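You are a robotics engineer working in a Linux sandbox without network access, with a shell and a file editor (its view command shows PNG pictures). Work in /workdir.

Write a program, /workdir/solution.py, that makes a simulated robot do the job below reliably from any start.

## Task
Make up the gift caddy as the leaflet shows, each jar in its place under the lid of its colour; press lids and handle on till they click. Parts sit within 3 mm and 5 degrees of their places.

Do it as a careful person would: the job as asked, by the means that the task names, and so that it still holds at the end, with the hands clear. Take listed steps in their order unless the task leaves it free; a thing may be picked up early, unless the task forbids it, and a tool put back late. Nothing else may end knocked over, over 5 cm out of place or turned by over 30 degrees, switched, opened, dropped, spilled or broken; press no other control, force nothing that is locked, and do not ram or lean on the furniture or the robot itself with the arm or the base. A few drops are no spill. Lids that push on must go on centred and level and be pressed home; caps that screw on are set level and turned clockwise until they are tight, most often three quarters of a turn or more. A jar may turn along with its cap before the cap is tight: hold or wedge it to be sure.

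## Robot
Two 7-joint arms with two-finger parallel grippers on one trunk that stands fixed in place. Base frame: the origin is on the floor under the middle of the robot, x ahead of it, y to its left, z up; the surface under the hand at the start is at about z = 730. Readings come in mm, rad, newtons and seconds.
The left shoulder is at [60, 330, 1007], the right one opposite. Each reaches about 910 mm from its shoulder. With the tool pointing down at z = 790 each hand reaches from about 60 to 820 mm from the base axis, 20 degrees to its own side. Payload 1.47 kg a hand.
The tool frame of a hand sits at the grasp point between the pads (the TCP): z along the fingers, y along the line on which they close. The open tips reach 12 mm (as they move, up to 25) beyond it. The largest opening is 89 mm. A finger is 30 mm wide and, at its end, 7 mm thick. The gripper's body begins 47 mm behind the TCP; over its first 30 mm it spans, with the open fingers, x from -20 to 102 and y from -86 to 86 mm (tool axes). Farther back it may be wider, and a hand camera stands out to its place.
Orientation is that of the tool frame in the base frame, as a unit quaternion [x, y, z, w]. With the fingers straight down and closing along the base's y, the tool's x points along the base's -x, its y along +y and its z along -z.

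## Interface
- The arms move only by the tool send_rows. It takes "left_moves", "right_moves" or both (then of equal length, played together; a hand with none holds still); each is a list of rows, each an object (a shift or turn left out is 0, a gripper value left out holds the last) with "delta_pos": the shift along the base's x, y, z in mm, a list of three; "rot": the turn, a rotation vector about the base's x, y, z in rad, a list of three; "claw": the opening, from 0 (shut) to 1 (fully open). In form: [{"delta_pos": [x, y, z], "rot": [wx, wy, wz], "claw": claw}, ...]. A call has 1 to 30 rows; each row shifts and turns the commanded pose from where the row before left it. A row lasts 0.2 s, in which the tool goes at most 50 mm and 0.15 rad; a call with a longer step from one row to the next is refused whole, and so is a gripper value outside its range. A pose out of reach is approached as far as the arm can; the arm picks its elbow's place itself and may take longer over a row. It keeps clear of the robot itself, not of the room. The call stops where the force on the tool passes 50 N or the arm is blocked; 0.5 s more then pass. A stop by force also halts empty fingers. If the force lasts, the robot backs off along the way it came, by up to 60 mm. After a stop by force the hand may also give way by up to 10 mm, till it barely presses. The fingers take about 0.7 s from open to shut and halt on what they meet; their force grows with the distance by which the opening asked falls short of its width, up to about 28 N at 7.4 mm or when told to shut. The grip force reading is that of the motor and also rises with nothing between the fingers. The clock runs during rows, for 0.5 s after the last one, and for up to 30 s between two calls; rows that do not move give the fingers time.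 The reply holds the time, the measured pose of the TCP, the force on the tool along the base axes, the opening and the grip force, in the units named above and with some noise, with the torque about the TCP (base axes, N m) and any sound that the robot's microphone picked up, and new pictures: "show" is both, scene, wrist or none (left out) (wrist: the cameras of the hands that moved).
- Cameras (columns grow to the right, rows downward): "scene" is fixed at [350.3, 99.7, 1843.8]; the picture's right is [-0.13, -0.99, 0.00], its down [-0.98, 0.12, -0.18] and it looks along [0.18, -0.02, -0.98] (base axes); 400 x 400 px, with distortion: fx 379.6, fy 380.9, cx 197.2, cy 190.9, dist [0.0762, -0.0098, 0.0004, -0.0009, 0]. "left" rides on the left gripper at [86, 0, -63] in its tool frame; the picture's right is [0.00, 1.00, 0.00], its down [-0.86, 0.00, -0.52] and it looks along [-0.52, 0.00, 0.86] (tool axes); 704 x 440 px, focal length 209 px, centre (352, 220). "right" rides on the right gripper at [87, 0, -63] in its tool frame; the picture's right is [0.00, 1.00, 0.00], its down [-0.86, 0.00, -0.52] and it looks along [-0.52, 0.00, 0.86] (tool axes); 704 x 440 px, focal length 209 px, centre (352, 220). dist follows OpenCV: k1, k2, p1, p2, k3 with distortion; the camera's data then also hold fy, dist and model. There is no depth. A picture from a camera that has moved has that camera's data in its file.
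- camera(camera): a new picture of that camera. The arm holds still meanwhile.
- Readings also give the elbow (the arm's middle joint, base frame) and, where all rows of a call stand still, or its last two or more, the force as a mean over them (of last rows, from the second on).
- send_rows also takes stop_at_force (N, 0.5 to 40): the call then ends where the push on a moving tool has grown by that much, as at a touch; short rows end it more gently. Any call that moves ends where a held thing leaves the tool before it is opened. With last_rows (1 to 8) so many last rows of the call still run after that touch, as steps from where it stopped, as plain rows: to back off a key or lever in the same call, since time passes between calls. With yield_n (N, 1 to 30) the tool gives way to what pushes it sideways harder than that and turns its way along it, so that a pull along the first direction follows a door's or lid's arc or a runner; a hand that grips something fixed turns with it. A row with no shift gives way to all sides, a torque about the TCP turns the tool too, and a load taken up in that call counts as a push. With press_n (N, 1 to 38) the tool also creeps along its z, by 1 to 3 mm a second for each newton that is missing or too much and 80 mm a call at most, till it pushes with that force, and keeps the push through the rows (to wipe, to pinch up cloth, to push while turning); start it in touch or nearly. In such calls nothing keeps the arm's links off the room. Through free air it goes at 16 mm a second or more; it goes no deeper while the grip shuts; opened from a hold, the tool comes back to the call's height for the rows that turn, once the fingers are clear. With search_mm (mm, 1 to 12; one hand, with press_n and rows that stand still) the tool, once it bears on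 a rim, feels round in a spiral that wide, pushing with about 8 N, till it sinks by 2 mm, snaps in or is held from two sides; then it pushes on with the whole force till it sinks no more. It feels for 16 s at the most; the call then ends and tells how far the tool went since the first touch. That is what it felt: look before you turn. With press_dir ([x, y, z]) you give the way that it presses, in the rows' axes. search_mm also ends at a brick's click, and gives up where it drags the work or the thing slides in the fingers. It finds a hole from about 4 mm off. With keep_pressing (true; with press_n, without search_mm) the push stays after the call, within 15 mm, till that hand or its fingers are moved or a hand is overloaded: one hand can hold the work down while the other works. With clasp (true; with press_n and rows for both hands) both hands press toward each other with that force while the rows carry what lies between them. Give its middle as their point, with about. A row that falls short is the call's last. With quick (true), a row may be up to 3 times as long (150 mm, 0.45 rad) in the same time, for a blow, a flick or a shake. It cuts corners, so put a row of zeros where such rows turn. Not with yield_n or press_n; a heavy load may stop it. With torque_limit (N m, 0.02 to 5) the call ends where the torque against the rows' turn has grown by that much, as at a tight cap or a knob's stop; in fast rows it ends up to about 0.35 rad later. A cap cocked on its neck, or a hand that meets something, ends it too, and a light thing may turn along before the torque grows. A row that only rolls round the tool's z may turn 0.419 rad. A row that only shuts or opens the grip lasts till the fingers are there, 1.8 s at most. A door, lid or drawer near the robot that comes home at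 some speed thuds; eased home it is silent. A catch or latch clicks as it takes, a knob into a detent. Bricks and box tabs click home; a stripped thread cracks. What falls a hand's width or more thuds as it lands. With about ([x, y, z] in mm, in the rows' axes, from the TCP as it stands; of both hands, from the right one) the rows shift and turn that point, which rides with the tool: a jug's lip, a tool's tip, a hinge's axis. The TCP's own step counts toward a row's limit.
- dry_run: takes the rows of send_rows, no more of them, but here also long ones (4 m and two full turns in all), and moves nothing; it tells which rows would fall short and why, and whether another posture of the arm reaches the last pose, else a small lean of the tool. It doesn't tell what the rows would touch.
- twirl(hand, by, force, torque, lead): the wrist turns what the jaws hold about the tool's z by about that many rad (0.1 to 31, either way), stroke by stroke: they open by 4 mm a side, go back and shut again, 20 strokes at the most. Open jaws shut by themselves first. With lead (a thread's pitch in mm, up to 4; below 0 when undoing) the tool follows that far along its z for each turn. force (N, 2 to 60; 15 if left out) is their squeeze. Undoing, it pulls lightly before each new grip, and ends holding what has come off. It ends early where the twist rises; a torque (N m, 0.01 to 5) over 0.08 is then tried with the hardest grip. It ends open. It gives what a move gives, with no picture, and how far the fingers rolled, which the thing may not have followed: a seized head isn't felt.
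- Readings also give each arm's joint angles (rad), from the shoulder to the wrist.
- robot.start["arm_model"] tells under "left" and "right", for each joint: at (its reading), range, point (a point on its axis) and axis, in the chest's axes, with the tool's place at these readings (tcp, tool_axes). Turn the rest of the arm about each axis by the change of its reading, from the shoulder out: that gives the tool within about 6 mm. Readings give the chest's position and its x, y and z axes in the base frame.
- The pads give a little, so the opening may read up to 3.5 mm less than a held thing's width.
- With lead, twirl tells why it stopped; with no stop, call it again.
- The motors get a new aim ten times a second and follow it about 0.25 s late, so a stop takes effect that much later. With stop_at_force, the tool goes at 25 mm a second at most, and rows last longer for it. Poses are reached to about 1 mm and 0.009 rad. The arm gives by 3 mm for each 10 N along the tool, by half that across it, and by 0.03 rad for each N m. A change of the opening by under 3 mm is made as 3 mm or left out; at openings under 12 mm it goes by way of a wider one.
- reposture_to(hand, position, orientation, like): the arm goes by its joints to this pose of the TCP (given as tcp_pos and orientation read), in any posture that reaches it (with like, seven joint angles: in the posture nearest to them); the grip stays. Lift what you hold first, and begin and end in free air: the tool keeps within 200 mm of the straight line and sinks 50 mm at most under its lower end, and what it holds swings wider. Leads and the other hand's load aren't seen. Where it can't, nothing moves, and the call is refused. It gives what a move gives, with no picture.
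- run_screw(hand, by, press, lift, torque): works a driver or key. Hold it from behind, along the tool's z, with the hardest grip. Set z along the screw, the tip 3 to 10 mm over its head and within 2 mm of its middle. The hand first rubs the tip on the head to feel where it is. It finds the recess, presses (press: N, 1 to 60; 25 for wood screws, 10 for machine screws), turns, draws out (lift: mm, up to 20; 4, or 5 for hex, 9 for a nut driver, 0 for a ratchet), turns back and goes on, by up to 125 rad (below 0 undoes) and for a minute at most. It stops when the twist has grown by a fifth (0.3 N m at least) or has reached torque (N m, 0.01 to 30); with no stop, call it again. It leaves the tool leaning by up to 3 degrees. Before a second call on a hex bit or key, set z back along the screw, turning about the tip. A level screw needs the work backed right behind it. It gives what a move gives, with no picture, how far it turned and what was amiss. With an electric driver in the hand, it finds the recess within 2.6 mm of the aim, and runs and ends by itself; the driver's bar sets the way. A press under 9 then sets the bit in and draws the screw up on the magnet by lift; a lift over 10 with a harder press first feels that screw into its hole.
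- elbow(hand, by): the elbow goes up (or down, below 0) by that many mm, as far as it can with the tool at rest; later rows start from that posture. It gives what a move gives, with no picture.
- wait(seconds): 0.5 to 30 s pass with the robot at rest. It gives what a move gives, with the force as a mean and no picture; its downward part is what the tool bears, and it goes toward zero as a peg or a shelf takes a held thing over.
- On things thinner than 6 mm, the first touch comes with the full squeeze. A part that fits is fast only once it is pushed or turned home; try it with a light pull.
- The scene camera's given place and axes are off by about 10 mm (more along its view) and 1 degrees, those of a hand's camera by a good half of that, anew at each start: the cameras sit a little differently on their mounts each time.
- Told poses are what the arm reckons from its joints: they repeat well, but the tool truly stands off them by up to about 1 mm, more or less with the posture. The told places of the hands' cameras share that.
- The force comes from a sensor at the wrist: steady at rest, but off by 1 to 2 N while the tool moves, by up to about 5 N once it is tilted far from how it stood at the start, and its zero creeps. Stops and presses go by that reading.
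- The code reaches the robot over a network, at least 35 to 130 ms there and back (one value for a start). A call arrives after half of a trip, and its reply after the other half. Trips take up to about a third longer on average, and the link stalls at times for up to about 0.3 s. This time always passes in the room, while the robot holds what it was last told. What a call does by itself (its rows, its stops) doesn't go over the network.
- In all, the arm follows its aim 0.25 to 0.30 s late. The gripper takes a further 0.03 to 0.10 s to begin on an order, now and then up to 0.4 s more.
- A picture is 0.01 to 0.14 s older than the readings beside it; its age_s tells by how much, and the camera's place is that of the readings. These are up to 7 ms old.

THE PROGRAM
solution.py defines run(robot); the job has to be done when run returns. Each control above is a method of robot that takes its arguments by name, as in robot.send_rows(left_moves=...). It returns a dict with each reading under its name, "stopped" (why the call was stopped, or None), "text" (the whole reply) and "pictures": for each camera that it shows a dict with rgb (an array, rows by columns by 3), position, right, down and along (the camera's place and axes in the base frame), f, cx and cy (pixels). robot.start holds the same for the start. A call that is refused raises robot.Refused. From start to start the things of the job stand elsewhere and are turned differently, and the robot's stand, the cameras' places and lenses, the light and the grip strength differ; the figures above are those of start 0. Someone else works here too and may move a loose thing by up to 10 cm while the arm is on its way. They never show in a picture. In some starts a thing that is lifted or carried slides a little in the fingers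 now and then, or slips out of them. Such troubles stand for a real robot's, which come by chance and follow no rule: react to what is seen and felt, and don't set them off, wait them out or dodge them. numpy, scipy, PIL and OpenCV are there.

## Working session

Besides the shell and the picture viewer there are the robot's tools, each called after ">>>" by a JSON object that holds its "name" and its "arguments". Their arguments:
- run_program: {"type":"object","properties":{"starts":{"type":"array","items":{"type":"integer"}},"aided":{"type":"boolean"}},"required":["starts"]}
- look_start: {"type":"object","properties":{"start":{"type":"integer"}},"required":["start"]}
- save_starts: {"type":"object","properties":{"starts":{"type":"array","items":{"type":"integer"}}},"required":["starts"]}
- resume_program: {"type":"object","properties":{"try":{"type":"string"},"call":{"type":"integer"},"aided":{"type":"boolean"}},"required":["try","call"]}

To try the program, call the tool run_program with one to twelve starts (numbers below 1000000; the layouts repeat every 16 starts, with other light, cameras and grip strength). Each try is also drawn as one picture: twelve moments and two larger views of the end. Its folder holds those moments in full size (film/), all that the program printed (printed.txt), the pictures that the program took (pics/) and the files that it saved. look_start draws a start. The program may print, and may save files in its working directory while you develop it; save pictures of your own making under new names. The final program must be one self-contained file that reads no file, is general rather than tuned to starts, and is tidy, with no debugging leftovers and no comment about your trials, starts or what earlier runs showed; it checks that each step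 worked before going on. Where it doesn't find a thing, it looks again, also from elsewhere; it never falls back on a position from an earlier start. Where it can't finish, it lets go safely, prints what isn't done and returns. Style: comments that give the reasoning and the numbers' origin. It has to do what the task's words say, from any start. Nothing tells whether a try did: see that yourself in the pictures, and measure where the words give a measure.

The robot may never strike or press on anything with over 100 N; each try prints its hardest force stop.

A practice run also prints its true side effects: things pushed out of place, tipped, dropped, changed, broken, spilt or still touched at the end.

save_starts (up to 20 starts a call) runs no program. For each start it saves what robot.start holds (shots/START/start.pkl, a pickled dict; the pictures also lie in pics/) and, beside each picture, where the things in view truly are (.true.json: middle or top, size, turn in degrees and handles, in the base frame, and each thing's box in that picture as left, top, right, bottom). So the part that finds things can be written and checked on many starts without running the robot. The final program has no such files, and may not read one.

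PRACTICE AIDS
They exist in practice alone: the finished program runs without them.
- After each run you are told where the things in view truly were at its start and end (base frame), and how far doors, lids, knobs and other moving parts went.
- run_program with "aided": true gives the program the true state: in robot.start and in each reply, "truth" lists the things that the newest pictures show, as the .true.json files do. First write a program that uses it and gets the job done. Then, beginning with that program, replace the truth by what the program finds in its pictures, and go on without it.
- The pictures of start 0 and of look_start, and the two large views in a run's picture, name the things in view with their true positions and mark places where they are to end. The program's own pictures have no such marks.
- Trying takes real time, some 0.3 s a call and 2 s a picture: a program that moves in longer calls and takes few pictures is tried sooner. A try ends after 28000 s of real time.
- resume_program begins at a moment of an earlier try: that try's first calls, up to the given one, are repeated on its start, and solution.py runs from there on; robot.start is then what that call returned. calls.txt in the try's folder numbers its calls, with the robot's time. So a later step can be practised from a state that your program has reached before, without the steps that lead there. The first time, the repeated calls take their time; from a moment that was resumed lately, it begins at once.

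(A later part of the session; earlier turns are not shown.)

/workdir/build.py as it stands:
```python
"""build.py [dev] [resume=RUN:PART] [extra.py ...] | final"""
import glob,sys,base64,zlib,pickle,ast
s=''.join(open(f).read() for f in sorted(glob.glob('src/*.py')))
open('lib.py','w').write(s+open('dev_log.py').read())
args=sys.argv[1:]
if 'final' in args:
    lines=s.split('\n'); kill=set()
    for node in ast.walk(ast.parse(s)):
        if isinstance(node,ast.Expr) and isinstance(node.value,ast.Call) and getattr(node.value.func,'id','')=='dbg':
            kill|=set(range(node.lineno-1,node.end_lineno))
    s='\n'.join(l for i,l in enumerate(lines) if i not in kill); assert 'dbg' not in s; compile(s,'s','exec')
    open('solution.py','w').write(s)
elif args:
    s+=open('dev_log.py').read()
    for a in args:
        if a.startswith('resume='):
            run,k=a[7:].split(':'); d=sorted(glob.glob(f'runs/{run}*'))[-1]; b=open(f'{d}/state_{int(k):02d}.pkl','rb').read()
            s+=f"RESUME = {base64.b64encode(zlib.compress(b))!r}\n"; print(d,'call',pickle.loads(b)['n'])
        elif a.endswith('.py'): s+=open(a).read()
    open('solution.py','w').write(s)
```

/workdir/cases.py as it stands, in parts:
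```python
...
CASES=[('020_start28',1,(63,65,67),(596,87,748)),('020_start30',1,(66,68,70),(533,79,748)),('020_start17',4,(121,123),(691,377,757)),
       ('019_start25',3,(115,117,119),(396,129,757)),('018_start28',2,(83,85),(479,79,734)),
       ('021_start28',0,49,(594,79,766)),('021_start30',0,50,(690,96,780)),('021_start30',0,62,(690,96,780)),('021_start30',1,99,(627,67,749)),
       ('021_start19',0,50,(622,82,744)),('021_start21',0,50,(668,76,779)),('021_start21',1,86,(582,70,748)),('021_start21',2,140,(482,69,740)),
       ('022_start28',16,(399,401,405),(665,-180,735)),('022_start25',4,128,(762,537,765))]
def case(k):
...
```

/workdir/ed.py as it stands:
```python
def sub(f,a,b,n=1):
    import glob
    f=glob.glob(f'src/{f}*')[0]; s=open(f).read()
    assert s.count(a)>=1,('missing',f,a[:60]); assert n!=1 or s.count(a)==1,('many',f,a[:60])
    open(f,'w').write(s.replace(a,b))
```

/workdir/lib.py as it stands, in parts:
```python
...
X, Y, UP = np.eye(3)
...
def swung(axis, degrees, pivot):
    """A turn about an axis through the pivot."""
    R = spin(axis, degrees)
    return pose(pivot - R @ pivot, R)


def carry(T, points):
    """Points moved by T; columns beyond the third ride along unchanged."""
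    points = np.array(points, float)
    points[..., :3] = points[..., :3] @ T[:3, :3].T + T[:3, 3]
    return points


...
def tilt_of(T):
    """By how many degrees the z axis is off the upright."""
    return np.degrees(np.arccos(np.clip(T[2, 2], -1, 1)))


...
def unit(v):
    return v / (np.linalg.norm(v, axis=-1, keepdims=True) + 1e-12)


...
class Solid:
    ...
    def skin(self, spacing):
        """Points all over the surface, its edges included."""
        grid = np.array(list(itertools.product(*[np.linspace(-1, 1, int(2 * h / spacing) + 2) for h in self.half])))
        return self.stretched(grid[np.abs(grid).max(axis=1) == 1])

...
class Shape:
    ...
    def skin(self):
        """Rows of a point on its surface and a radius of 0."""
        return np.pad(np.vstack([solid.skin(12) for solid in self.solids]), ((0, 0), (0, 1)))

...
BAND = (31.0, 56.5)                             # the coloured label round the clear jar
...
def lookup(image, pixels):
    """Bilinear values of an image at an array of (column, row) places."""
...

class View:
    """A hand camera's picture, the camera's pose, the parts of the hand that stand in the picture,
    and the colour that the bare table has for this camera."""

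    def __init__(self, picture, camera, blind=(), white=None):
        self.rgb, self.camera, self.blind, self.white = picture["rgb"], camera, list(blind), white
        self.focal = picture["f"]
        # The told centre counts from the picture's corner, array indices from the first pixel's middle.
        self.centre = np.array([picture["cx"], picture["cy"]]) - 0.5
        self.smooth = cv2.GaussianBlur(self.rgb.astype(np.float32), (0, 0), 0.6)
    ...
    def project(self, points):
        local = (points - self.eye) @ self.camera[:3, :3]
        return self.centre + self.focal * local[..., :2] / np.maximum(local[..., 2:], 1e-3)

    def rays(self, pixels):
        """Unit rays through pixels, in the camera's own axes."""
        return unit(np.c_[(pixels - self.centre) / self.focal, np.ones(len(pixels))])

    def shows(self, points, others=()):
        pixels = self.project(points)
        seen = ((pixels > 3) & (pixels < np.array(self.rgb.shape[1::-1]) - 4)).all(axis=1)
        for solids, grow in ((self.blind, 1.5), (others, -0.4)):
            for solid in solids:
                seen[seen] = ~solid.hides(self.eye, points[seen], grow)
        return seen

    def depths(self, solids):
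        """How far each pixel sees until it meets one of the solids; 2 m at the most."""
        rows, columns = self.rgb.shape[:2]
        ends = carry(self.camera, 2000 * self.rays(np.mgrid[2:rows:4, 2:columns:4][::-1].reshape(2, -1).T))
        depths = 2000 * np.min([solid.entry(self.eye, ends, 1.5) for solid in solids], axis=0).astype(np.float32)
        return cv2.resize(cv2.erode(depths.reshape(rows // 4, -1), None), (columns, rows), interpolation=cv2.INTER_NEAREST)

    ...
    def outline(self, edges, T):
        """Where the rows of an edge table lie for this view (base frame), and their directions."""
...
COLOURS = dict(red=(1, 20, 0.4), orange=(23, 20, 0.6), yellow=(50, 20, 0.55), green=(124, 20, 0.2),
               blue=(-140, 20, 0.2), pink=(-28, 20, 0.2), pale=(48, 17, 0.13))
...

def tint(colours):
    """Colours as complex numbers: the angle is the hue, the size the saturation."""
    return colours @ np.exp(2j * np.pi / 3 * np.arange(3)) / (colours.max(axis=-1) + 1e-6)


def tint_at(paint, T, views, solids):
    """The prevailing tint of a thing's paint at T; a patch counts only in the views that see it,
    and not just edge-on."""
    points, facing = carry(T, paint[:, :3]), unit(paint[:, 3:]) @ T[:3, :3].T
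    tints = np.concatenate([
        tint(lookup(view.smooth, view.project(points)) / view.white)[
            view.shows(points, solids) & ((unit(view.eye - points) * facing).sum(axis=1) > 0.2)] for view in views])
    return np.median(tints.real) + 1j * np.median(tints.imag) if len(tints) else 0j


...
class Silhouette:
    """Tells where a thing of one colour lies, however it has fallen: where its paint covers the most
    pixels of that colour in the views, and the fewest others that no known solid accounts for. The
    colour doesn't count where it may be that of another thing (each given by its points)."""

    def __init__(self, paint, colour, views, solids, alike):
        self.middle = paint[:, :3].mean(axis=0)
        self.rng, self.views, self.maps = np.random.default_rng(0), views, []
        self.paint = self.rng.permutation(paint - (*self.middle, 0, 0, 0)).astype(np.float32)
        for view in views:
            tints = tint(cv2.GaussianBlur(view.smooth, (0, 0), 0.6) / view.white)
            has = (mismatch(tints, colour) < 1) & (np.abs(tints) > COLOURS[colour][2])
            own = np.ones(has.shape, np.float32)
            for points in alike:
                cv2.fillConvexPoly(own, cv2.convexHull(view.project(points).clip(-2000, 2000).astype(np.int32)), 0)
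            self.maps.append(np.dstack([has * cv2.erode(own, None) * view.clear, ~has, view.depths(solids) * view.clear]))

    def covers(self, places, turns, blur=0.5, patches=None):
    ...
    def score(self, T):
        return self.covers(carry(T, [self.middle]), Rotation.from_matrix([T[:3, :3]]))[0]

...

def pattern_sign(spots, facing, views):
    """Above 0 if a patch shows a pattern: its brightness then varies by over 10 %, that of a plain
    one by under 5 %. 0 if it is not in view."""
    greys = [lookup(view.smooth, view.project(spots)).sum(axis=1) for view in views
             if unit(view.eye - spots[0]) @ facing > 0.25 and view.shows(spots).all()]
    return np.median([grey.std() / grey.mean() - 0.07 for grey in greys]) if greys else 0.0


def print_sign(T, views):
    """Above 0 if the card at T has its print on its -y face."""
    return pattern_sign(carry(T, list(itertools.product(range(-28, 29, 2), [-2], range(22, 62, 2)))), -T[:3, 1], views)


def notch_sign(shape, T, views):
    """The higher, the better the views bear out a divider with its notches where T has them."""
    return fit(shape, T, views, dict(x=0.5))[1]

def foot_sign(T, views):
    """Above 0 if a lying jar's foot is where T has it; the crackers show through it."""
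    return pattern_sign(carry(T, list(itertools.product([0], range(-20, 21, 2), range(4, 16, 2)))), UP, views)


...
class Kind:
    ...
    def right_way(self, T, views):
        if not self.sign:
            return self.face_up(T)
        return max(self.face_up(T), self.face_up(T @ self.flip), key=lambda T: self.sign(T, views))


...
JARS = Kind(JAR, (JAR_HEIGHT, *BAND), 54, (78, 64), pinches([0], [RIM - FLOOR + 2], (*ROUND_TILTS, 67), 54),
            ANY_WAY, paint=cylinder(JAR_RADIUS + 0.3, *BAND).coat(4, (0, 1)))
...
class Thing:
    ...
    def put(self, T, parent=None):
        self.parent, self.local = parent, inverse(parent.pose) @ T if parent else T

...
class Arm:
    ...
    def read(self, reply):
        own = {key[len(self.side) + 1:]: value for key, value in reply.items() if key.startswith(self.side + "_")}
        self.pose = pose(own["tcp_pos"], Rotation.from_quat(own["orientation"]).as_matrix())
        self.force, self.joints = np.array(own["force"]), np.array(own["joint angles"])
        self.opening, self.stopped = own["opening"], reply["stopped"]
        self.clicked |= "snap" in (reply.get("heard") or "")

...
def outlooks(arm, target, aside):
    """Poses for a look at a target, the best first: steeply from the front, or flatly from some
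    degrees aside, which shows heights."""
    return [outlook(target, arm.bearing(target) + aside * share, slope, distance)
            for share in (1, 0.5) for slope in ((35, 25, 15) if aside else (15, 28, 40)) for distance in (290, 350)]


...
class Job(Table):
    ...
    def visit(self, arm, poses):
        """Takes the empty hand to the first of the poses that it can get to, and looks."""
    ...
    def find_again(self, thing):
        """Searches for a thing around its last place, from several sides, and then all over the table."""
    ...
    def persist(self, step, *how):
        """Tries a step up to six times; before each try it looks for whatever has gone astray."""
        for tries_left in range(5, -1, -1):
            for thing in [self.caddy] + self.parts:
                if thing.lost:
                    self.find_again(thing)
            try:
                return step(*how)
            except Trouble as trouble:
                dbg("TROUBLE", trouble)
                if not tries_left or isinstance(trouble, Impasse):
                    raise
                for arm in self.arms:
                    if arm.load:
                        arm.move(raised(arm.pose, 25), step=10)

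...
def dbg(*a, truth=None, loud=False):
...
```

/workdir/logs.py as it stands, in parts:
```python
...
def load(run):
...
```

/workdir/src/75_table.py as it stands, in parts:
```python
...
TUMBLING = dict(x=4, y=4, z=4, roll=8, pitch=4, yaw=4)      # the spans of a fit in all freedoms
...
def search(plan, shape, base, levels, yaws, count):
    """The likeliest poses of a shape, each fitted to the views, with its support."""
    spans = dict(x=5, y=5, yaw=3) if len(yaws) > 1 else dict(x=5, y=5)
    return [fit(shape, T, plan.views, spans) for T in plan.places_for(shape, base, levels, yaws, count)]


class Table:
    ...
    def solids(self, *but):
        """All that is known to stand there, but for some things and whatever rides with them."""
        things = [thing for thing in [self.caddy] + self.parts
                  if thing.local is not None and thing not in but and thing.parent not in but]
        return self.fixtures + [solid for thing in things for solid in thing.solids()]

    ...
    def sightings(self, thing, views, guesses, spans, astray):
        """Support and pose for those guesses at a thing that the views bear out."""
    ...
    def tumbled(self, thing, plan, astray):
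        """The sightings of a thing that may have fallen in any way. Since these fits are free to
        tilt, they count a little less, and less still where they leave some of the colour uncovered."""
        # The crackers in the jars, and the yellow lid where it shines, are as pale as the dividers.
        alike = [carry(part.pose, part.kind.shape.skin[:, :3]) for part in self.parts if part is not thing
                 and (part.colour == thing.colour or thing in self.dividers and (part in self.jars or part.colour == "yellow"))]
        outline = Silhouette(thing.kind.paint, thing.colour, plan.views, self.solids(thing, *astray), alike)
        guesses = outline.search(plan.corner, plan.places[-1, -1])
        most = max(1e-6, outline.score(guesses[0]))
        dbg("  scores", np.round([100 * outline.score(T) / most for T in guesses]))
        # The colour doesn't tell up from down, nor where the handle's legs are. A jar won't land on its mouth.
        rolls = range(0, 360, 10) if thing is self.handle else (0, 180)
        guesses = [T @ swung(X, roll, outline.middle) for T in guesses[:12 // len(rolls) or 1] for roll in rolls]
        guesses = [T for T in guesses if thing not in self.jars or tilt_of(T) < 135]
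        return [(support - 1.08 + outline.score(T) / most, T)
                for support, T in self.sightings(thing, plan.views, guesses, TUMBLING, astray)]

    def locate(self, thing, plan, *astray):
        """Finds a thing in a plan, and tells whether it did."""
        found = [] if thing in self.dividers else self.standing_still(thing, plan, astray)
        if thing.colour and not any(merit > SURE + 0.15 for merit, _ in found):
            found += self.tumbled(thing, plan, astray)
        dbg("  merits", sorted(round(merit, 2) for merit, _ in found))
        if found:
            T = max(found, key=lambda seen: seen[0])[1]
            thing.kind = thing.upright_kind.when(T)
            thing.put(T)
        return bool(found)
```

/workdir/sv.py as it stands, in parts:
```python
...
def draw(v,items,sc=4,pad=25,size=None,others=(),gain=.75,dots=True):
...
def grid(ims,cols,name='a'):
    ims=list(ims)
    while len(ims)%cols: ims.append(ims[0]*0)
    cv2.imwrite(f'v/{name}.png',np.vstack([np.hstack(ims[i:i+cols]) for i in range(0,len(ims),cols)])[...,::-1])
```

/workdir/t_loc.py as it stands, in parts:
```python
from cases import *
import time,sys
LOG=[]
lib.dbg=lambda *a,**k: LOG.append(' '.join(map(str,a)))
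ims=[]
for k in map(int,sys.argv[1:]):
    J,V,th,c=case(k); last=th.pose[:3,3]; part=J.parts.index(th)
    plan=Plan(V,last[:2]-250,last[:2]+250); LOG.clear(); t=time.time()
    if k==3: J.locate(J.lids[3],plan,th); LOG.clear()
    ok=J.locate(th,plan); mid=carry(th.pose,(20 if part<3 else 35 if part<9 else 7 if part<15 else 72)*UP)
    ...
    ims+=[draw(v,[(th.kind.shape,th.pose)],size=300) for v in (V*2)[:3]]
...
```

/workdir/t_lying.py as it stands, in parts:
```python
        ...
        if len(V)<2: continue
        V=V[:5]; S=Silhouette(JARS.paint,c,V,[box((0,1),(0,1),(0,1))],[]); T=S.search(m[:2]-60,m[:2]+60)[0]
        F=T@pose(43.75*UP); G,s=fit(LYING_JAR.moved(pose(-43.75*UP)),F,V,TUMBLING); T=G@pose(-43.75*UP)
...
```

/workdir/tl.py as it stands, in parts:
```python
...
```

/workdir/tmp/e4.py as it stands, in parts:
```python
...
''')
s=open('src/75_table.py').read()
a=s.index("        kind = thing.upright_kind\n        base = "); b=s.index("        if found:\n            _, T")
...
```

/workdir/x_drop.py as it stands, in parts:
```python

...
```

View /workdir/v/a.png

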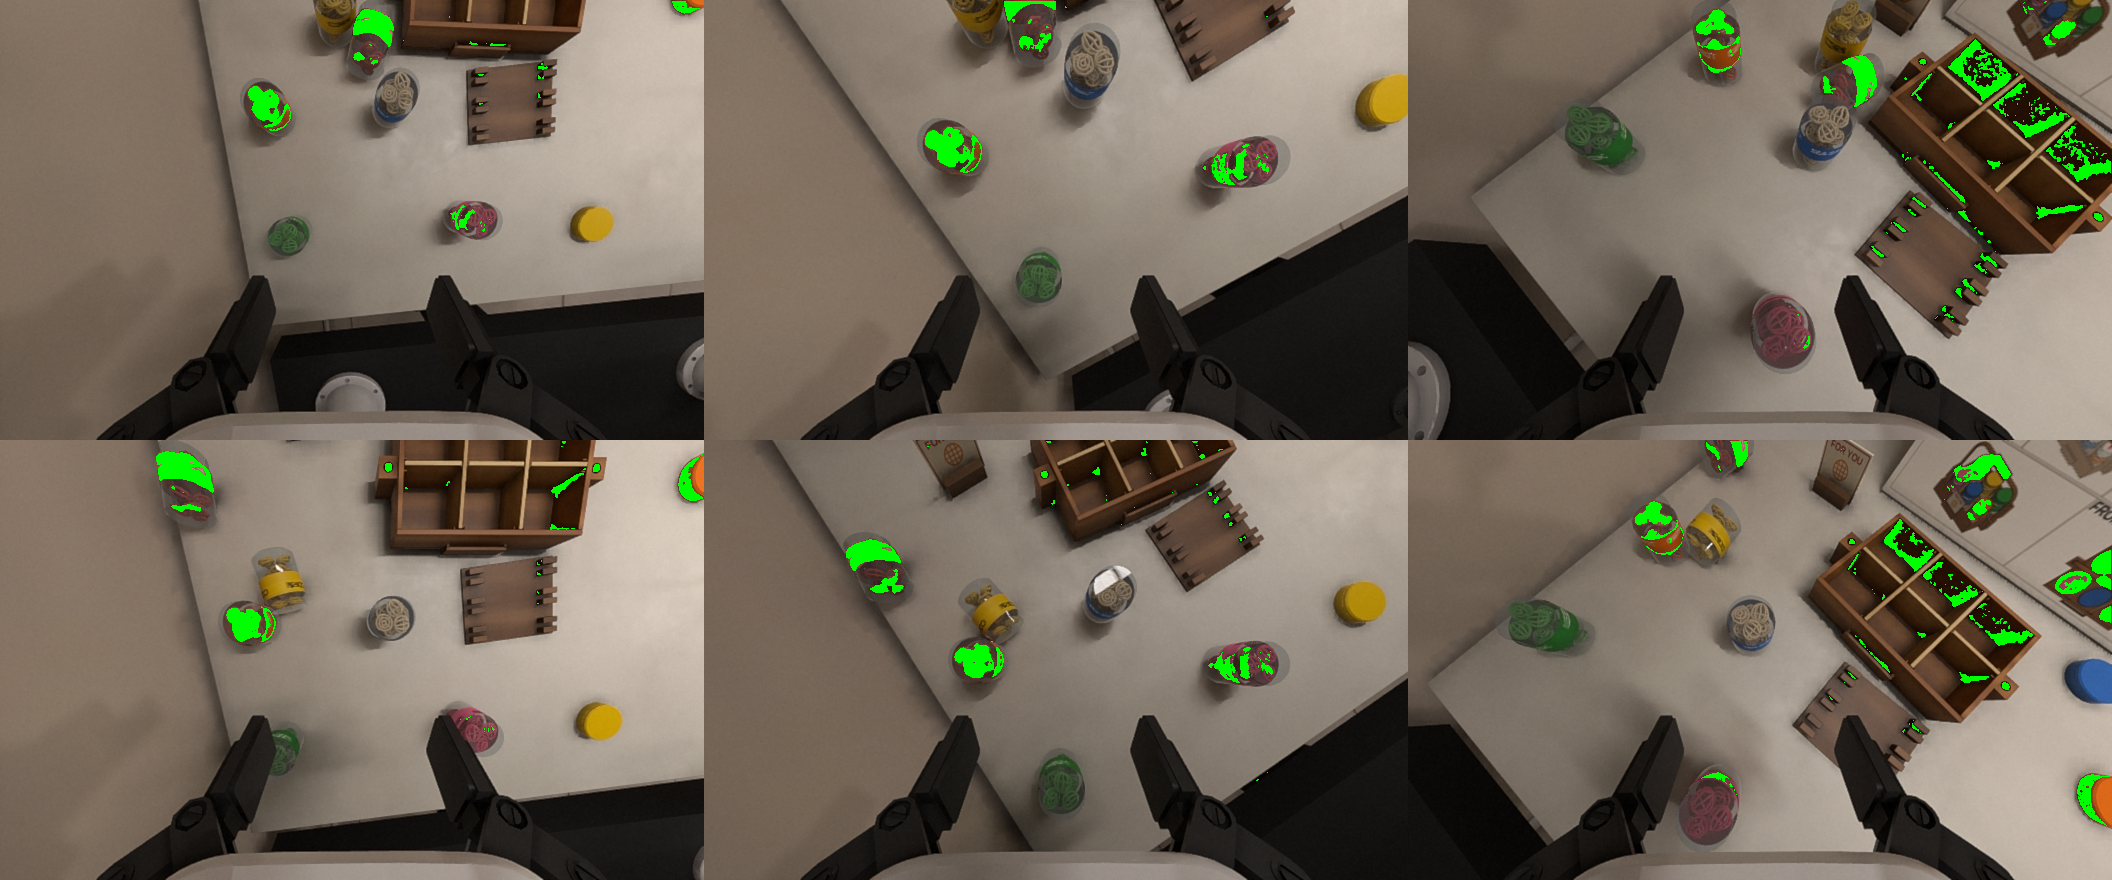

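```bash
cd /workdir && cat > tmp/e5.py <<'E'
from ed import sub
sub('62','''def pattern_sign(spots, facing, views):
    """Above 0 if a patch shows a pattern: its brightness then varies by over 10 %, that of a plain
    one by under 5 %. 0 if it is not in view."""
    greys = [lookup(view.smooth, view.project(spots)).sum(axis=1) for view in views
             if unit(view.eye - spots[0]) @ facing > 0.25 and view.shows(spots).all()]
    return np.median([grey.std() / grey.mean() - 0.07 for grey in greys]) if greys else 0.0


def print_sign(T, views):
    """Above 0 if the card at T has its print on its -y face."""
    return pattern_sign(carry(T, list(itertools.product(range(-28, 29, 2), [-2], range(22, 62, 2)))), -T[:3, 1], views)
''','''def print_sign(T, views):
    """Above 0 if the card at T has its print on its -y face: the brightness then varies by over
    10 %, on the plain face by under 5 %. 0 if that face is not in view."""
    spots = carry(T, list(itertools.product(range(-28, 29, 2), [-2], range(22, 62, 2))))
    greys = [lookup(view.smooth, view.project(spots)).sum(axis=1) for view in views
             if unit(spots[0] - view.eye) @ T[:3, 1] > 0.25 and view.shows(spots).all()]
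    return np.median([grey.std() / grey.mean() - 0.07 for grey in greys]) if greys else 0.0
''')
sub('62','''    """Above 0 if a lying jar's foot is where T has it; the crackers show through it."""
    return pattern_sign(carry(T, list(itertools.product([0], range(-20, 21, 2), range(4, 16, 2)))), UP, views)
''','''    """The higher, the likelier a lying jar has its foot where T has it. The crackers colour that
    place from every side; as far from the label the other way, some view sees only the table."""
    spots = carry(T, list(itertools.product(range(-14, 15, 4), range(-14, 15, 4), (8, 11, 14))))
    return min((np.abs(view.tints(spots)).mean() for view in views if view.shows(spots).all()), default=0.08)
''')
sub('62','''    tints = np.concatenate([
        tint(lookup(view.smooth, view.project(points)) / view.white)[
            view.shows(points, solids) & ((unit(view.eye - points) * facing).sum(axis=1) > 0.2)] for view in views])
''','''    tints = np.concatenate([view.tints(points)[view.shows(points, solids) & ((unit(view.eye - points) * facing).sum(axis=1) > 0.2)]
                            for view in views])
''')
sub('62','''def tint(colours):
    """Colours as complex numbers: the angle is the hue, the size the saturation."""
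    return colours @ np.exp(2j * np.pi / 3 * np.arange(3)) / (colours.max(axis=-1) + 1e-6)


''','')
sub('50','''class View:
''','''def tint(colours):
    """Colours as complex numbers: the angle is the hue, the size the saturation."""
    return colours @ np.exp(2j * np.pi / 3 * np.arange(3)) / (colours.max(axis=-1) + 1e-6)


class View:
''')
sub('50','''    def rays(self, pixels):''','''    def tints(self, points):
        return tint(lookup(self.smooth, self.project(points)) / self.white)

    def rays(self, pixels):''')
sub('62','''            own = np.ones(has.shape, np.float32)
            for points in alike:
                cv2.fillConvexPoly(own, cv2.convexHull(view.project(points).clip(-2000, 2000).astype(np.int32)), 0)
            self.maps.append(np.dstack([has * cv2.erode(own, None) * view.clear, ~has, view.depths(solids) * view.clear]))
''','''            self.maps.append(np.dstack([has * view.clear, ~has, view.depths(solids) * view.clear]))

    def discount(self, points):
        """The colour won't count where it may be that of another thing, given by its points."""
        for view, layers in zip(self.views, self.maps):
            own = np.ones(layers.shape[:2], np.float32)
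            cv2.fillConvexPoly(own, cv2.convexHull(view.project(points).clip(-2000, 2000).astype(np.int32)), 0)
            layers[..., 0] *= cv2.erode(own, None)
''')
sub('62''','''that no known solid accounts for. The
    colour doesn't count where it may be that of another thing (each given by its points)."""

    def __init__(self, paint, colour, views, solids, alike):''','''that no known solid accounts for."""

    def __init__(self, paint, colour, views, solids):''')
s=open('src/75_table.py').read(); a=s.index("        # The crackers in the jars, and the yellow lid where"); b=s.index("    def locate(")
open('src/75_table.py','w').write(s[:a]+'''        outline = Silhouette(thing.kind.paint, thing.colour, plan.views, self.solids(thing, *astray))
        # Shade and shine shift a hue by up to 30 degrees, and some crackers are as pale as the dividers.
        for part in self.dividers if thing in self.dividers else []:
            if part is not thing:
                outline.discount(carry(part.pose, part.kind.shape.skin[:, :3]))
        for part in self.jars + self.lids + [self.handle]:
            if part is not thing and (abs(COLOURS[part.colour][0] - COLOURS[thing.colour][0]) < 30 or part in self.jars and thing in self.dividers):
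                outline.discount(carry(part.pose, part.kind.shape.skin[:, :3]))
        for _ in range(3):
            guesses = outline.search(plan.corner, plan.places[-1, -1])
            best, most = guesses[0], max(1e-6, outline.score(guesses[0]))
            dbg("  scores", best[:3, 3], np.round([100 * outline.score(T) / most for T in guesses]))
            # The colour doesn't tell up from down, nor where the handle's legs are. A jar won't land on its mouth.
            rolls = range(0, 360, 10) if thing is self.handle else (0, 180)
            guesses = [T @ swung(X, roll, outline.middle) for T in guesses[:12 // len(rolls) or 1] for roll in rolls]
            guesses = [T for T in guesses if thing not in self.jars or tilt_of(T) < 135]
            found = [(support - 1.08 + outline.score(T) / most, T)
                     for support, T in self.sightings(thing, plan.views, guesses, TUMBLING, astray)]
            if found:
                break
            outline.discount(carry(best, thing.kind.paint[:, :3]))
        return found

'''+s[b:])
sub('75','''        # Shade and shine shift a hue by up to 30 degrees, and some crackers are as pale as the dividers.
        for part in self.dividers if thing in self.dividers else []:
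            if part is not thing:
                outline.discount(carry(part.pose, part.kind.shape.skin[:, :3]))
        for part in self.jars + self.lids + [self.handle]:
            if part is not thing and (abs(COLOURS[part.colour][0] - COLOURS[thing.colour][0]) < 30 or part in self.jars and thing in self.dividers):
                outline.discount(carry(part.pose, part.kind.shape.skin[:, :3]))
''','''        # Shade and shine shift a hue by up to 30 degrees, and some crackers are as pale as the dividers.
        alike = [part for part in self.jars + self.lids + [self.handle] if abs(COLOURS[part.colour][0] - COLOURS[thing.colour][0]) < 30]
        for part in alike + (self.dividers + self.jars) * (thing in self.dividers):
            if part is not thing:
                outline.discount(carry(part.pose, part.kind.shape.skin[:, :3]))
''')
sub('90','''        """Tries a step up to six times; before each try it looks for whatever has gone astray."""
        for tries_left in range(5, -1, -1):
            for thing in [self.caddy] + self.parts:
                if thing.lost:
                    self.find_again(thing)
            try:
                return step(*how)''','''        """Tries a step up to eight times; before each try it looks for whatever has gone astray."""
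        for tries_left in range(7, -1, -1):
            try:
                for thing in [self.caddy] + self.parts:
                    if thing.lost:
                        self.find_again(thing)
                return step(*how)''')
E
PYTHONPATH=. python tmp/e5.py && python build.py && sed -i 's/,\[box((0,1),(0,1),(0,1))\],\[\])/,[box((0,1),(0,1),(0,1))])/' t_lying.py && cat >> cases.py <<'E'
CASES+=[('023_start34',3,(134,136,138),(641,240,757))]
E
(python t_loc.py 0 1 2 3 4 5 6 7 > tmp/l1.txt 2>&1 &); python t_loc.py 8 9 10 11 12 13 14 15 2>&1 | cut -c1-90; sleep 5; cut -c1-90 tmp/l1.txt; sed -n '/143 .*aside orange/,/F orange\|found orange/p' runs/023_start20/dbg.txt | cut -c1-220 | head
```

```text
8 True 9s [-1.2 -0.2 -2.2] 49 14  [61.7  7.5 736.5] [10. 10. 10. 10. 10.  99.] .62 .6 .59 
9 True 11s [ 0.4 -0.9  1.4] 57 14  [641.6  83.  757.3] [10. 10. 10. 10. 10. 10.] .59 .69 .
10 True 9s [0.2 0.5 1.3] 7 12  [675.3  93.5 733.6] [10.  9.  88.  84.  83.  82.] .9 .85 .8
11 True 8s [ 0.2 -0.7 -0.4] 90 14  [561.7  69.8 744.9] [10. 10. 10. 10. 10. 10.] .76 .68 .
12 True 9s [-0.4 -0.2 -0.5] 110 14  [501.6  7.4 744.7] [10. 10. 10. 10. 10. 10.] .81 .72 .
13 True 15s [ 4.3  2.  -0.3] 89 21  [666.9 -87.  606.8] [10. 10. 10. 10. 10.  99.] .55 .48
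14 True 4s [0.1 0.3 0. ] 0 9 .55  [762.1 536.6 817.9] [10. 10.  99.  99.  99.  99.] .57 .5
15 True 6s [15.7 -5.2  1.7] 92 11 .34 .3 .23  [607.6 252.2 755.5] [10.  98.  97.  55.  55.
0 True 10s [ 0.5  0.2 -0.7] 89 14  [612.6  93.1 756.7] [10. 10. 10. 10. 10. 10.] .54 .58 .
1 True 9s [-1.4  0.4  0.2] 88 14  [515.3  81.8 754.4] [10. 10. 10. 10.  99.  99.] .76 .85 
2 True 6s [-0.7  0.7 -2.7] 87 15 .05  [661.4 336.3 756.7] [10. 10.  99.  99.  99.  99.] .7
3 True 11s [0.6 0.2 0.4] 86 21 .11 .12 .17 .16 .13 .19 .14  [437.4  98.5 759.7] [10. 10. 1
4 True 7s [-0.2 -0.1  0.2] 94 14  [50.   8.7 739.4] [10. 10. 10. 10. 10.  99.] .62 .55 .6 
5 True 11s [ 0.4  0.1 -0.5] 1 14  [595.2  78.5 784.5] [10. 10.  99.  97.  94.  92.] .67 .7
6 True 11s [-2.5 -0.4  2.1] 14 12  [69.8 10.6 80. ] [10.  98.  93.  93.  92.  92.] .73 .77
7 True 10s [-1.5 -1.  -1.7] 14 14  [691.4 103.7 799.2] [10. 10.  98.  98.  97.  97.] .74 .
143   330 aside orange jar
147   364   fit orange jar: 0.49 [ 0.2  0.6  0. ] [ 0.  0.  0.]  ERR [ 0.2 -0.   0. ]
149   369   gripped 54.0 [-0.3  0.   0.7] [ 0.  -0.4  2.3]
152   374    [stop] stopped in row 1 (left hand): the force on the tool passed its limit at 50 N (the readings are from after the stop); the commanded pose is now the mea
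152   374    DROPPED orange jar 7 0.0
152   374 TROUBLE the orange jar slipped out of the fingers
152   374 find again orange jar
157   384   candidate orange jar [ 378.7  323.6  730. ] [ 0.  0.  1.] 0.55  ERR [-0.3 -0.4 -0. ]
157   384   candidate orange jar [ 653.    55.2  730. ] [ 0.  0.  1.] 0.29  ERR [ 274.  -268.8    0. ]
157   384   candidate orange jar [ 654.7  117.   730. ] [ 0.  0.  1.] 0.22  ERR [ 275.7 -207.     0. ]
```

```bash
cd /workdir && cat > t_tmp.py <<'E'
from cases import *
J,V,th,c=case(15); T=pickle.load(open('tmp/loc15.pkl','rb'))
for A in (T@JARS.fallen.flip,T):
    spots = carry(A, list(itertools.product(range(-14, 15, 4), range(-14, 15, 4), (8, 11, 14))))
    print([(round(np.abs(v.tints(spots)).mean(),2),round(v.shows(spots).mean(),2),round(v.shows(spots,J.solids(th)).mean(),2)) for v in V])
grid([draw(v,[(th.kind.shape,T)],size=400,pad=40) for v in V],3)
E
python t_tmp.py | sed 's/np.float..//g'
```

```text
[((0.33), (1.0), (1.0)), ((0.35), (1.0), (1.0)), ((0.24), (1.0), (0.36))]
[((0.3), (0.84), (0.84)), ((0.71), (0.0), (0.0)), ((0.37), (1.0), (1.0))]
```

View /workdir/v/a.png

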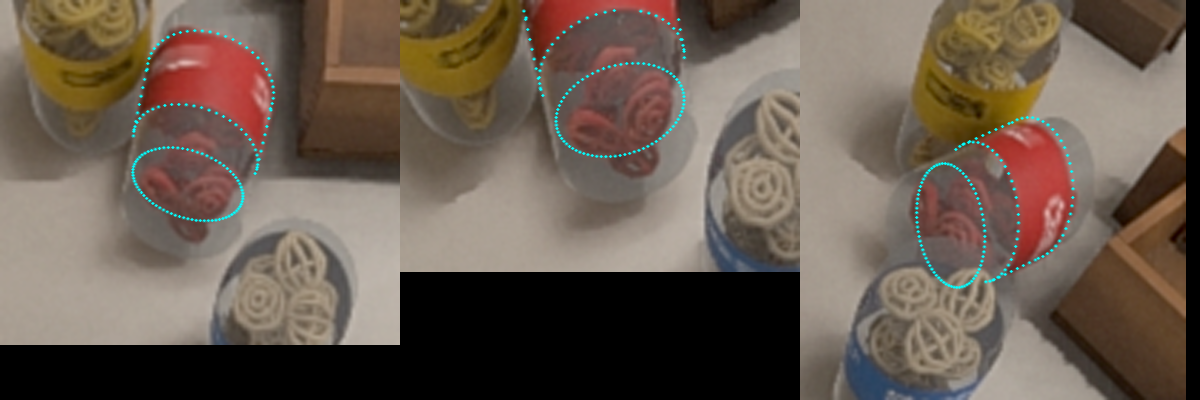

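```bash
cd /workdir && cat > tmp/e5.py <<'E'
from ed import sub
sub('90','''            if self.locate(thing, plan):
                dbg(''','''            if self.locate(thing, plan):
                if thing.kind is JARS.fallen:
                    # Which end is which shows best from straight above.
                    views += self.visit(arm, outlooks(arm, carry(thing.pose, BAND[0] * UP), 0))
                    thing.put(thing.kind.right_way(thing.pose, views))
                dbg(''')
E
PYTHONPATH=. python tmp/e5.py && cat > x_cfg.py <<'E'
DROP=('lid',); ROWS=(4,10); LAST=12
E
python build.py dev x_cfg.py x_drop.py && ls runs/022_start30/ | head -30; grep -n "slipped" -B3 runs/02[0-2]*/dbg.txt | grep -i "stop\]" | cut -c1-150 | head -20
```

```text
calls.txt
dbg.txt
end_truth.pkl
film
film.png
fits.pkl
log.pkl
pics
printed.txt
solution.py
state_00.pkl
state_01.pkl
state_02.pkl
state_03.pkl
state_04.pkl
state_05.pkl
state_06.pkl
state_07.pkl
state_08.pkl
state_09.pkl
state_10.pkl
state_11.pkl
state_12.pkl
state_13.pkl
state_14.pkl
state_15.pkl
state_16.pkl
runs/020_start17/dbg.txt-55-118   246    [stop] stopped in row 5 (left hand): the held thing left the tool; the commanded pose is now the measured one
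runs/020_start25/dbg.txt-79-156   337    [stop] stopped in row 6 (left hand): the held thing left the tool; the commanded pose is now the measured one
runs/020_start28/dbg.txt-23- 60   133    [stop] stopped in row 8 (left hand): the held thing left the tool; the commanded pose is now the measured one
runs/020_start30/dbg.txt-23- 63   134    [stop] stopped in row 5 (left hand): the held thing left the tool; the commanded pose is now the measured one
runs/022_start17/dbg.txt-131-180   421    [stop] stopped in row 9 (left hand): the held thing left the tool; the commanded pose is now the measured on
runs/022_start28/dbg.txt-55-113   245    [stop] stopped in row 6 (left hand): the held thing left the tool; the commanded pose is now the measured one
runs/022_start28/dbg.txt-258-394   783    [stop] stopped in row 5 (right hand): the held thing left the tool; the commanded pose is now the measured o
```

>>> {"name": "run_program", "arguments": {"starts": [16,19,21,22,27], "aided": true}}

```text
start 16: the program ran to its end; ended at 521 s after 247 calls; force stops 0; side effects: none; picture: runs/024_start16/film.png
truly, at the start (base frame, mm): gift caddy middle [716.0, 80.0, 753.0], turned -90.0 degrees; long divider middle [590.0, 80.0, 754.0], turned -90.0 degrees; short divider middle [510.0, 80.0, 754.0], turned -90.0 degrees; short divider middle [550.0, 80.0, 754.0], turned -90.0 degrees; red cracker jar middle [742.0, 268.0, 765.0], turned 173.0 degrees; yellow cracker jar middle [538.0, 293.0, 765.0], turned -156.0 degrees; green cracker jar middle [659.0, 391.0, 765.0], turned 43.0 degrees; pink cracker jar middle [633.0, 262.0, 765.0], turned 178.0 degrees; blue cracker jar middle [431.0, 234.0, 765.0], turned -166.0 degrees; orange cracker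 jar middle [491.0, 425.0, 765.0], turned -156.0 degrees; gift card middle [810.0, 325.0, 768.0], turned -90.0 degrees; red jar lid middle [449.0, -240.0, 737.0], turned -152.0 degrees; yellow jar lid middle [844.0, -209.0, 737.0], turned 31.0 degrees; green jar lid middle [594.0, -104.0, 737.0], turned -96.0 degrees; pink jar lid middle [408.0, -28.0, 737.0], turned 45.0 degrees; blue jar lid middle [723.0, -121.0, 737.0], turned -73.0 degrees
truly, at the end (base frame, mm): gift caddy middle [713.0, 82.0, 753.0], turned -90.0 degrees; long divider middle [717.0, 82.0, 756.0], turned -90.0 degrees; short divider middle [718.0, 46.0, 756.0], turned 0.0 degrees; short divider middle [718.0, 118.0, 756.0], turned 0.0 degrees; red cracker jar middle [753.0, 153.0, 771.0], turned 172.0 degrees; yellow cracker jar middle [753.0, 82.0, 771.0], turned 159.0 degrees; green cracker jar middle [753.0, 10.0, 771.0], turned -1.0 degrees; pink cracker jar middle [682.0, 154.0, 771.0], turned 177.0 degrees; blue cracker jar middle [681.0, 82.0, 771.0], turned 164.0 degrees; orange cracker jar middle [680.0, 10.0, 771.0], turned 144.0 degrees; gift card middle [810.0, 325.0, 768.0], turned -90.0 degrees; red jar lid middle [752.0, 153.0, 813.0], turned -32.0 degrees; yellow jar lid middle [844.0, -209.0, 737.0], turned 31.0 degrees; green jar lid middle [595.0, -103.0, 737.0], turned -96.0 degrees; pink jar lid middle [408.0, -28.0, 737.0], turned 45.0 degrees; blue jar lid middle [723.0, -121.0, 737.0], turned -73.0 degrees
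Stopped: the red lid caught on the jar's rim. Not in place: red lid, yellow lid, green lid, pink lid, blue lid, orange lid, card, handle.
247 t521 cpu 66

start 19: the program ran to its end; ended at 280 s after 113 calls; force stops 0; side effects: none; picture: runs/024_start19/film.png
truly, at the start (base frame, mm): gift caddy middle [713.0, 96.0, 753.0], turned -91.0 degrees; long divider middle [590.0, 80.0, 754.0], turned -90.0 degrees; short divider middle [510.0, 80.0, 754.0], turned -90.0 degrees; short divider middle [550.0, 80.0, 754.0], turned -90.0 degrees; red cracker jar middle [891.0, 326.0, 765.0], turned 104.0 degrees; yellow cracker jar middle [447.0, 117.0, 765.0], turned -30.0 degrees; green cracker jar middle [578.0, 252.0, 765.0], turned -165.0 degrees; pink cracker jar middle [475.0, 241.0, 765.0], turned -175.0 degrees; blue cracker jar middle [713.0, 400.0, 765.0], turned -92.0 degrees; orange cracker jar middle [486.0, 381.0, 765.0], turned -46.0 degrees; gift card middle [810.0, 325.0, 768.0], turned -90.0 degrees; red jar lid middle [353.0, -148.0, 737.0], turned 5.0 degrees; yellow jar lid middle [455.0, -99.0, 737.0], turned -161.0 degrees; green jar lid middle [428.0, 24.0, 737.0], turned -127.0 degrees; pink jar lid middle [640.0, -353.0, 737.0], turned -21.0 degrees; blue jar lid middle [614.0, -119.0, 737.0], turned -86.0 degrees
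truly, at the end (base frame, mm): gift caddy middle [709.0, 98.0, 753.0], turned -91.0 degrees; long divider middle [713.0, 98.0, 756.0], turned -91.0 degrees; short divider middle [713.0, 62.0, 756.0], turned -1.0 degrees; short divider middle [714.0, 134.0, 756.0], turned -2.0 degrees; red cracker jar middle [834.0, 269.0, 760.0], turned 135.0 degrees; yellow cracker jar middle [447.0, 117.0, 765.0], turned -30.0 degrees; green cracker jar middle [578.0, 252.0, 765.0], turned -165.0 degrees; pink cracker jar middle [475.0, 241.0, 765.0], turned -175.0 degrees; blue cracker jar middle [713.0, 400.0, 765.0], turned -92.0 degrees; orange cracker jar middle [486.0, 381.0, 765.0], turned -46.0 degrees; gift card middle [809.0, 341.0, 768.0], turned -91.0 degrees; red jar lid middle [353.0, -148.0, 737.0], turned 5.0 degrees; yellow jar lid middle [455.0, -99.0, 737.0], turned -161.0 degrees; green jar lid middle [428.0, 24.0, 737.0], turned -127.0 degrees; pink jar lid middle [640.0, -353.0, 737.0], turned -21.0 degrees; blue jar lid middle [614.0, -119.0, 737.0], turned -86.0 degrees
Stopped: no hand can set the red jar upright. Not in place: red jar, yellow jar, green jar, pink jar, blue jar, orange jar, red lid, yellow lid, green lid, pink lid, blue lid, orange lid, card, handle.
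113 t280 cpu 53

start 21: the program ran to its end; ended at 725 s after 312 calls; force stops 0; side effects: none; picture: runs/024_start21/film.png
truly, at the start (base frame, mm): gift caddy middle [716.0, 76.0, 753.0], turned -89.0 degrees; long divider middle [590.0, 80.0, 754.0], turned -90.0 degrees; short divider middle [510.0, 80.0, 754.0], turned -90.0 degrees; short divider middle [550.0, 80.0, 754.0], turned -90.0 degrees; red cracker jar middle [858.0, 431.0, 765.0], turned -74.0 degrees; yellow cracker jar middle [725.0, 421.0, 765.0], turned -144.0 degrees; green cracker jar middle [386.0, 355.0, 765.0], turned -164.0 degrees; pink cracker jar middle [629.0, 298.0, 765.0], turned -15.0 degrees; blue cracker jar middle [539.0, 262.0, 765.0], turned 118.0 degrees; orange cracker jar middle [520.0, 437.0, 765.0], turned -63.0 degrees; gift card middle [810.0, 325.0, 768.0], turned -90.0 degrees; red jar lid middle [408.0, -163.0, 737.0], turned -160.0 degrees; yellow jar lid middle [433.0, 27.0, 737.0], turned 90.0 degrees; green jar lid middle [694.0, -107.0, 737.0], turned 178.0 degrees; pink jar lid middle [592.0, -122.0, 737.0], turned -103.0 degrees; blue jar lid middle [874.0, -142.0, 737.0], turned 26.0 degrees
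truly, at the end (base frame, mm): gift caddy middle [716.0, 78.0, 753.0], turned -89.0 degrees; long divider middle [721.0, 78.0, 756.0], turned -89.0 degrees; short divider middle [721.0, 42.0, 756.0], turned 1.0 degrees; short divider middle [721.0, 113.0, 756.0], turned 1.0 degrees; red cracker jar middle [756.0, 151.0, 771.0], turned -102.0 degrees; yellow cracker jar middle [756.0, 78.0, 771.0], turned -159.0 degrees; green cracker jar middle [757.0, 5.0, 771.0], turned -149.0 degrees; pink cracker jar middle [684.0, 150.0, 771.0], turned -30.0 degrees; blue cracker jar middle [685.0, 77.0, 771.0], turned 88.0 degrees; orange cracker jar middle [686.0, 5.0, 771.0], turned -124.0 degrees; gift card middle [810.0, 325.0, 768.0], turned -90.0 degrees; red jar lid middle [756.0, 151.0, 803.0], turned -125.0 degrees; yellow jar lid middle [756.0, 78.0, 803.0], turned 79.0 degrees; green jar lid middle [720.0, -62.0, 757.0], turned -179.0 degrees; pink jar lid middle [545.0, -82.0, 737.0], turned -103.0 degrees; blue jar lid middle [874.0, -142.0, 737.0], turned 26.0 degrees
Stopped: no hand can set the green lid upright. Not in place: green lid, pink lid, blue lid, orange lid, card, handle.
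312 t724 cpu 265

start 22: the program ran to its end; ended at 704 s after 295 calls; force stops 0; side effects: none; picture: runs/024_start22/film.png
truly, at the start (base frame, mm): gift caddy middle [735.0, 73.0, 753.0], turned -101.0 degrees; long divider middle [590.0, 80.0, 754.0], turned -90.0 degrees; short divider middle [510.0, 80.0, 754.0], turned -90.0 degrees; short divider middle [550.0, 80.0, 754.0], turned -90.0 degrees; red cracker jar middle [744.0, 431.0, 765.0], turned 136.0 degrees; yellow cracker jar middle [444.0, 419.0, 765.0], turned -30.0 degrees; green cracker jar middle [928.0, 368.0, 765.0], turned -70.0 degrees; pink cracker jar middle [446.0, 277.0, 765.0], turned 62.0 degrees; blue cracker jar middle [685.0, 289.0, 765.0], turned -120.0 degrees; orange cracker jar middle [538.0, 451.0, 765.0], turned -163.0 degrees; gift card middle [810.0, 325.0, 768.0], turned -90.0 degrees; red jar lid middle [723.0, -157.0, 737.0], turned 45.0 degrees; yellow jar lid middle [359.0, -149.0, 737.0], turned -102.0 degrees; green jar lid middle [381.0, 89.0, 737.0], turned -79.0 degrees; pink jar lid middle [499.0, -214.0, 737.0], turned 156.0 degrees; blue jar lid middle [593.0, -172.0, 737.0], turned 49.0 degrees
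truly, at the end (base frame, mm): gift caddy middle [731.0, 70.0, 753.0], turned -101.0 degrees; long divider middle [735.0, 69.0, 756.0], turned -101.0 degrees; short divider middle [728.0, 34.0, 756.0], turned -11.0 degrees; short divider middle [742.0, 104.0, 756.0], turned -11.0 degrees; red cracker jar middle [784.0, 134.0, 771.0], turned 121.0 degrees; yellow cracker jar middle [771.0, 63.0, 771.0], turned 39.0 degrees; green cracker jar middle [756.0, -10.0, 771.0], turned -70.0 degrees; pink cracker jar middle [713.0, 147.0, 771.0], turned 63.0 degrees; blue cracker jar middle [699.0, 77.0, 771.0], turned -180.0 degrees; orange cracker jar middle [683.0, 7.0, 771.0], turned 122.0 degrees; gift card middle [810.0, 325.0, 768.0], turned -90.0 degrees; red jar lid middle [823.0, -54.0, 737.0], turned -92.0 degrees; yellow jar lid middle [359.0, -149.0, 737.0], turned -102.0 degrees; green jar lid middle [381.0, 89.0, 737.0], turned -79.0 degrees; pink jar lid middle [499.0, -214.0, 737.0], turned 156.0 degrees; blue jar lid middle [593.0, -172.0, 737.0], turned 49.0 degrees
Stopped: no hand can take the red lid to its place. Not in place: red lid, yellow lid, green lid, pink lid, blue lid, orange lid, card, handle.
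295 t703 cpu 147

start 27: the program ran to its end; ended at 865 s after 399 calls; force stops 0; side effects: none; picture: runs/024_start27/film.png
truly, at the start (base frame, mm): gift caddy middle [725.0, 120.0, 753.0], turned -80.0 degrees; long divider middle [590.0, 130.0, 754.0], turned -90.0 degrees; short divider middle [510.0, 130.0, 754.0], turned -90.0 degrees; short divider middle [550.0, 130.0, 754.0], turned -90.0 degrees; red cracker jar middle [553.0, 287.0, 765.0], turned 68.0 degrees; yellow cracker jar middle [423.0, 244.0, 765.0], turned 3.0 degrees; green cracker jar middle [787.0, 517.0, 765.0], turned 150.0 degrees; pink cracker jar middle [604.0, 466.0, 765.0], turned 106.0 degrees; blue cracker jar middle [563.0, 382.0, 765.0], turned -111.0 degrees; orange cracker jar middle [382.0, 350.0, 765.0], turned -29.0 degrees; gift card middle [810.0, 375.0, 768.0], turned -90.0 degrees; red jar lid middle [561.0, -161.0, 737.0], turned -93.0 degrees; yellow jar lid middle [564.0, -70.0, 737.0], turned 153.0 degrees; green jar lid middle [378.0, -108.0, 737.0], turned -171.0 degrees; pink jar lid middle [419.0, 106.0, 737.0], turned 166.0 degrees; blue jar lid middle [843.0, -92.0, 737.0], turned 175.0 degrees
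truly, at the end (base frame, mm): gift caddy middle [706.0, 124.0, 753.0], turned -98.0 degrees; long divider middle [710.0, 123.0, 756.0], turned -98.0 degrees; short divider middle [706.0, 88.0, 756.0], turned -7.0 degrees; short divider middle [715.0, 159.0, 756.0], turned -8.0 degrees; red cracker jar middle [755.0, 190.0, 771.0], turned 68.0 degrees; yellow cracker jar middle [746.0, 118.0, 771.0], turned 22.0 degrees; green cracker jar middle [736.0, 46.0, 771.0], turned 66.0 degrees; pink cracker jar middle [684.0, 199.0, 771.0], turned 76.0 degrees; blue cracker jar middle [674.0, 127.0, 771.0], turned -167.0 degrees; orange cracker jar middle [664.0, 57.0, 771.0], turned -60.0 degrees; gift card middle [810.0, 375.0, 768.0], turned -90.0 degrees; red jar lid middle [755.0, 190.0, 803.0], turned -75.0 degrees; yellow jar lid middle [746.0, 118.0, 803.0], turned 117.0 degrees; green jar lid middle [736.0, 46.0, 803.0], turned 176.0 degrees; pink jar lid middle [419.0, 106.0, 737.0], turned 166.0 degrees; blue jar lid middle [843.0, -92.0, 737.0], turned 175.0 degrees
Stopped: enough. Not in place: pink lid, blue lid, orange lid, card, handle.
399 t865 cpu 199
```

```bash
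cd /workdir && python tl.py 024 | cut -c1-600 | sed 's/| Stopped.*//'; sed -n '/find again red/,$p' runs/024_start19/dbg.txt | grep -v candidate | cut -c1-150 | head -12;  grep -B8 -m1 "find again red" runs/024_start19/dbg.txt | cut -c1-200
```

```text
024_start16 
   184:SLIP red lid; F red lid 0 [ 528. -117. 730.] ERR [ 79.3 122.6 0. ]; 199:red lid caught on jar's rim; 206:red lid caught on jar's rim; 213:red lid caught on jar's rim; 220:red lid caught on jar's rim; 227:red lid caught on jar's rim; 234:red lid caught on jar's rim; 241:red lid caught on jar's rim 
024_start19 44:slid; 64:slid
   102:SLIP red jar; F red jar 85 [ 810. 242. 757.] ERR [-0.3 -1.6 0.1]; 111:no hand can set red jar upright 
024_start21 
   187:SLIP red lid; F red lid 0 [524. -19. 730.] ERR [-0.6 0.4 0. ]
   228:SLIP yellow lid; F yellow lid 0 [ 459. 52. 730.] ERR [-0.1 -0.2 0. ]
   265:SLIP green lid; F green lid 128 [717. -67. 763.] ERR [-2.6 0.4 1.5]; 273:aside pink lid
   282:SLIP pink lid; F pink lid 0 [543. -82. 730.] ERR [-1.6 0.2 0. ]; 291:aside orange lid
   301:SLIP orange lid; F orange lid 14 [524. -92. 742.]; 310:no hand can set green lid upright 
024_start22 116:caddy has been moved; 122:right hand didn't get there: out of reach; F caddy 0 [ 738. 71. 730.] ERR [ 0.5 0.8 0. ]; 150:red jar has been moved; F red jar 0 [ 742. 430. 730.] ERR [-2. -1.3 -0. ]
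   177:SLIP yellow jar; F yellow jar 90 [ 586. 202. 757.] ERR [-2.8 0.9 0. ]; 242:blue jar has been moved; F blue jar 0 [ 683. 289. 730.] ERR [-1.9 0.2 0. ]
   285:SLIP red lid; F red lid 0 [826. -54. 730.] ERR [ 3.1 -0. 0. ]; 293:no hand can take red lid to its place 
024_start27 
   127:SLIP yellow jar; F yellow jar 92 [ 446. 213. 758.] ERR [-0.2 1.6 -0.3]
   167:SLIP green jar; F green jar 52 [ 659. 453. 734.] ERR [-7.1 -4.2 -2. ]; 178:green jar has been moved; F green jar 90 [ 708. 485. 757.] ERR [ 0.5 0.4 0.5]; 186:aside green jar; 273:fingers missed red lid; 275:red lid has been moved; F red lid 0 [ 509. -132. 730.] ERR [ 0.3 0.1 0. ]
   293:SLIP red lid; F red lid 164 [568. -23. 752.] ERR [-0.4 0.1 0.1]; 300:aside yellow lid
   310:SLIP yellow lid; F yellow lid 0 [ 518. -125. 730.] ERR [ 0.4 -0.2 0. ]
   365:SLIP green lid; F green lid 0 [462. -40. 730.] ERR [ 1.1 1. 0. ]; 397:enough 
102   253 find again red jar
109   266   scores [ 811.6  242.9  754.2] [ 100.  100.  100.  100.  100.  100.]
109   266   merits [np.float64(0.66), np.float64(0.66), np.float64(0.66), np.float64(0.67), np.float64(0.67), np.float64(0.67), np.float64(0.68), np.f
111   277 found red jar 85 [ 810.  242.  757.]  ERR [-0.3 -1.6  0.1]
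111   277 TROUBLE no hand can set the red jar upright
113   280 cpu 53
 89   228   lowered [ 0.1 -0.4  1. ] [-1.   0.4  4. ] False
 93   233   fit caddy: 0.76 [-1.8  0.2  0. ] [ 0.   0.  -0.5]  ERR [ 0.  -0.2  0. ]
 93   233   fit second short divider: 0.83 [ 1.   0.2  1. ] [ 1.2 -0.2  0. ]  ERR [ 0.  -0.5  1. ]
 93   233 red jar: left cost 23.7 tilt 46 x -11 yaw -15 -> -15 [-0.1  1.   0.2  1.2  0.5  0.2 -0.8]
 99   245   fit red jar: 0.66 [-1.5  0.9  0. ] [ 0.  0.  0.]  ERR [-0.6  0.3  0. ]
101   250   gripped 53.6 [-0.  -0.   0.3] [ 0.2 -0.1 -0.3]
102   253    [stop] stopped in row 11 (left hand): the held thing left the tool; the commanded pose is now the measured one
102   253 TROUBLE the red jar slipped out of the fingers
102   253 find again red jar
```

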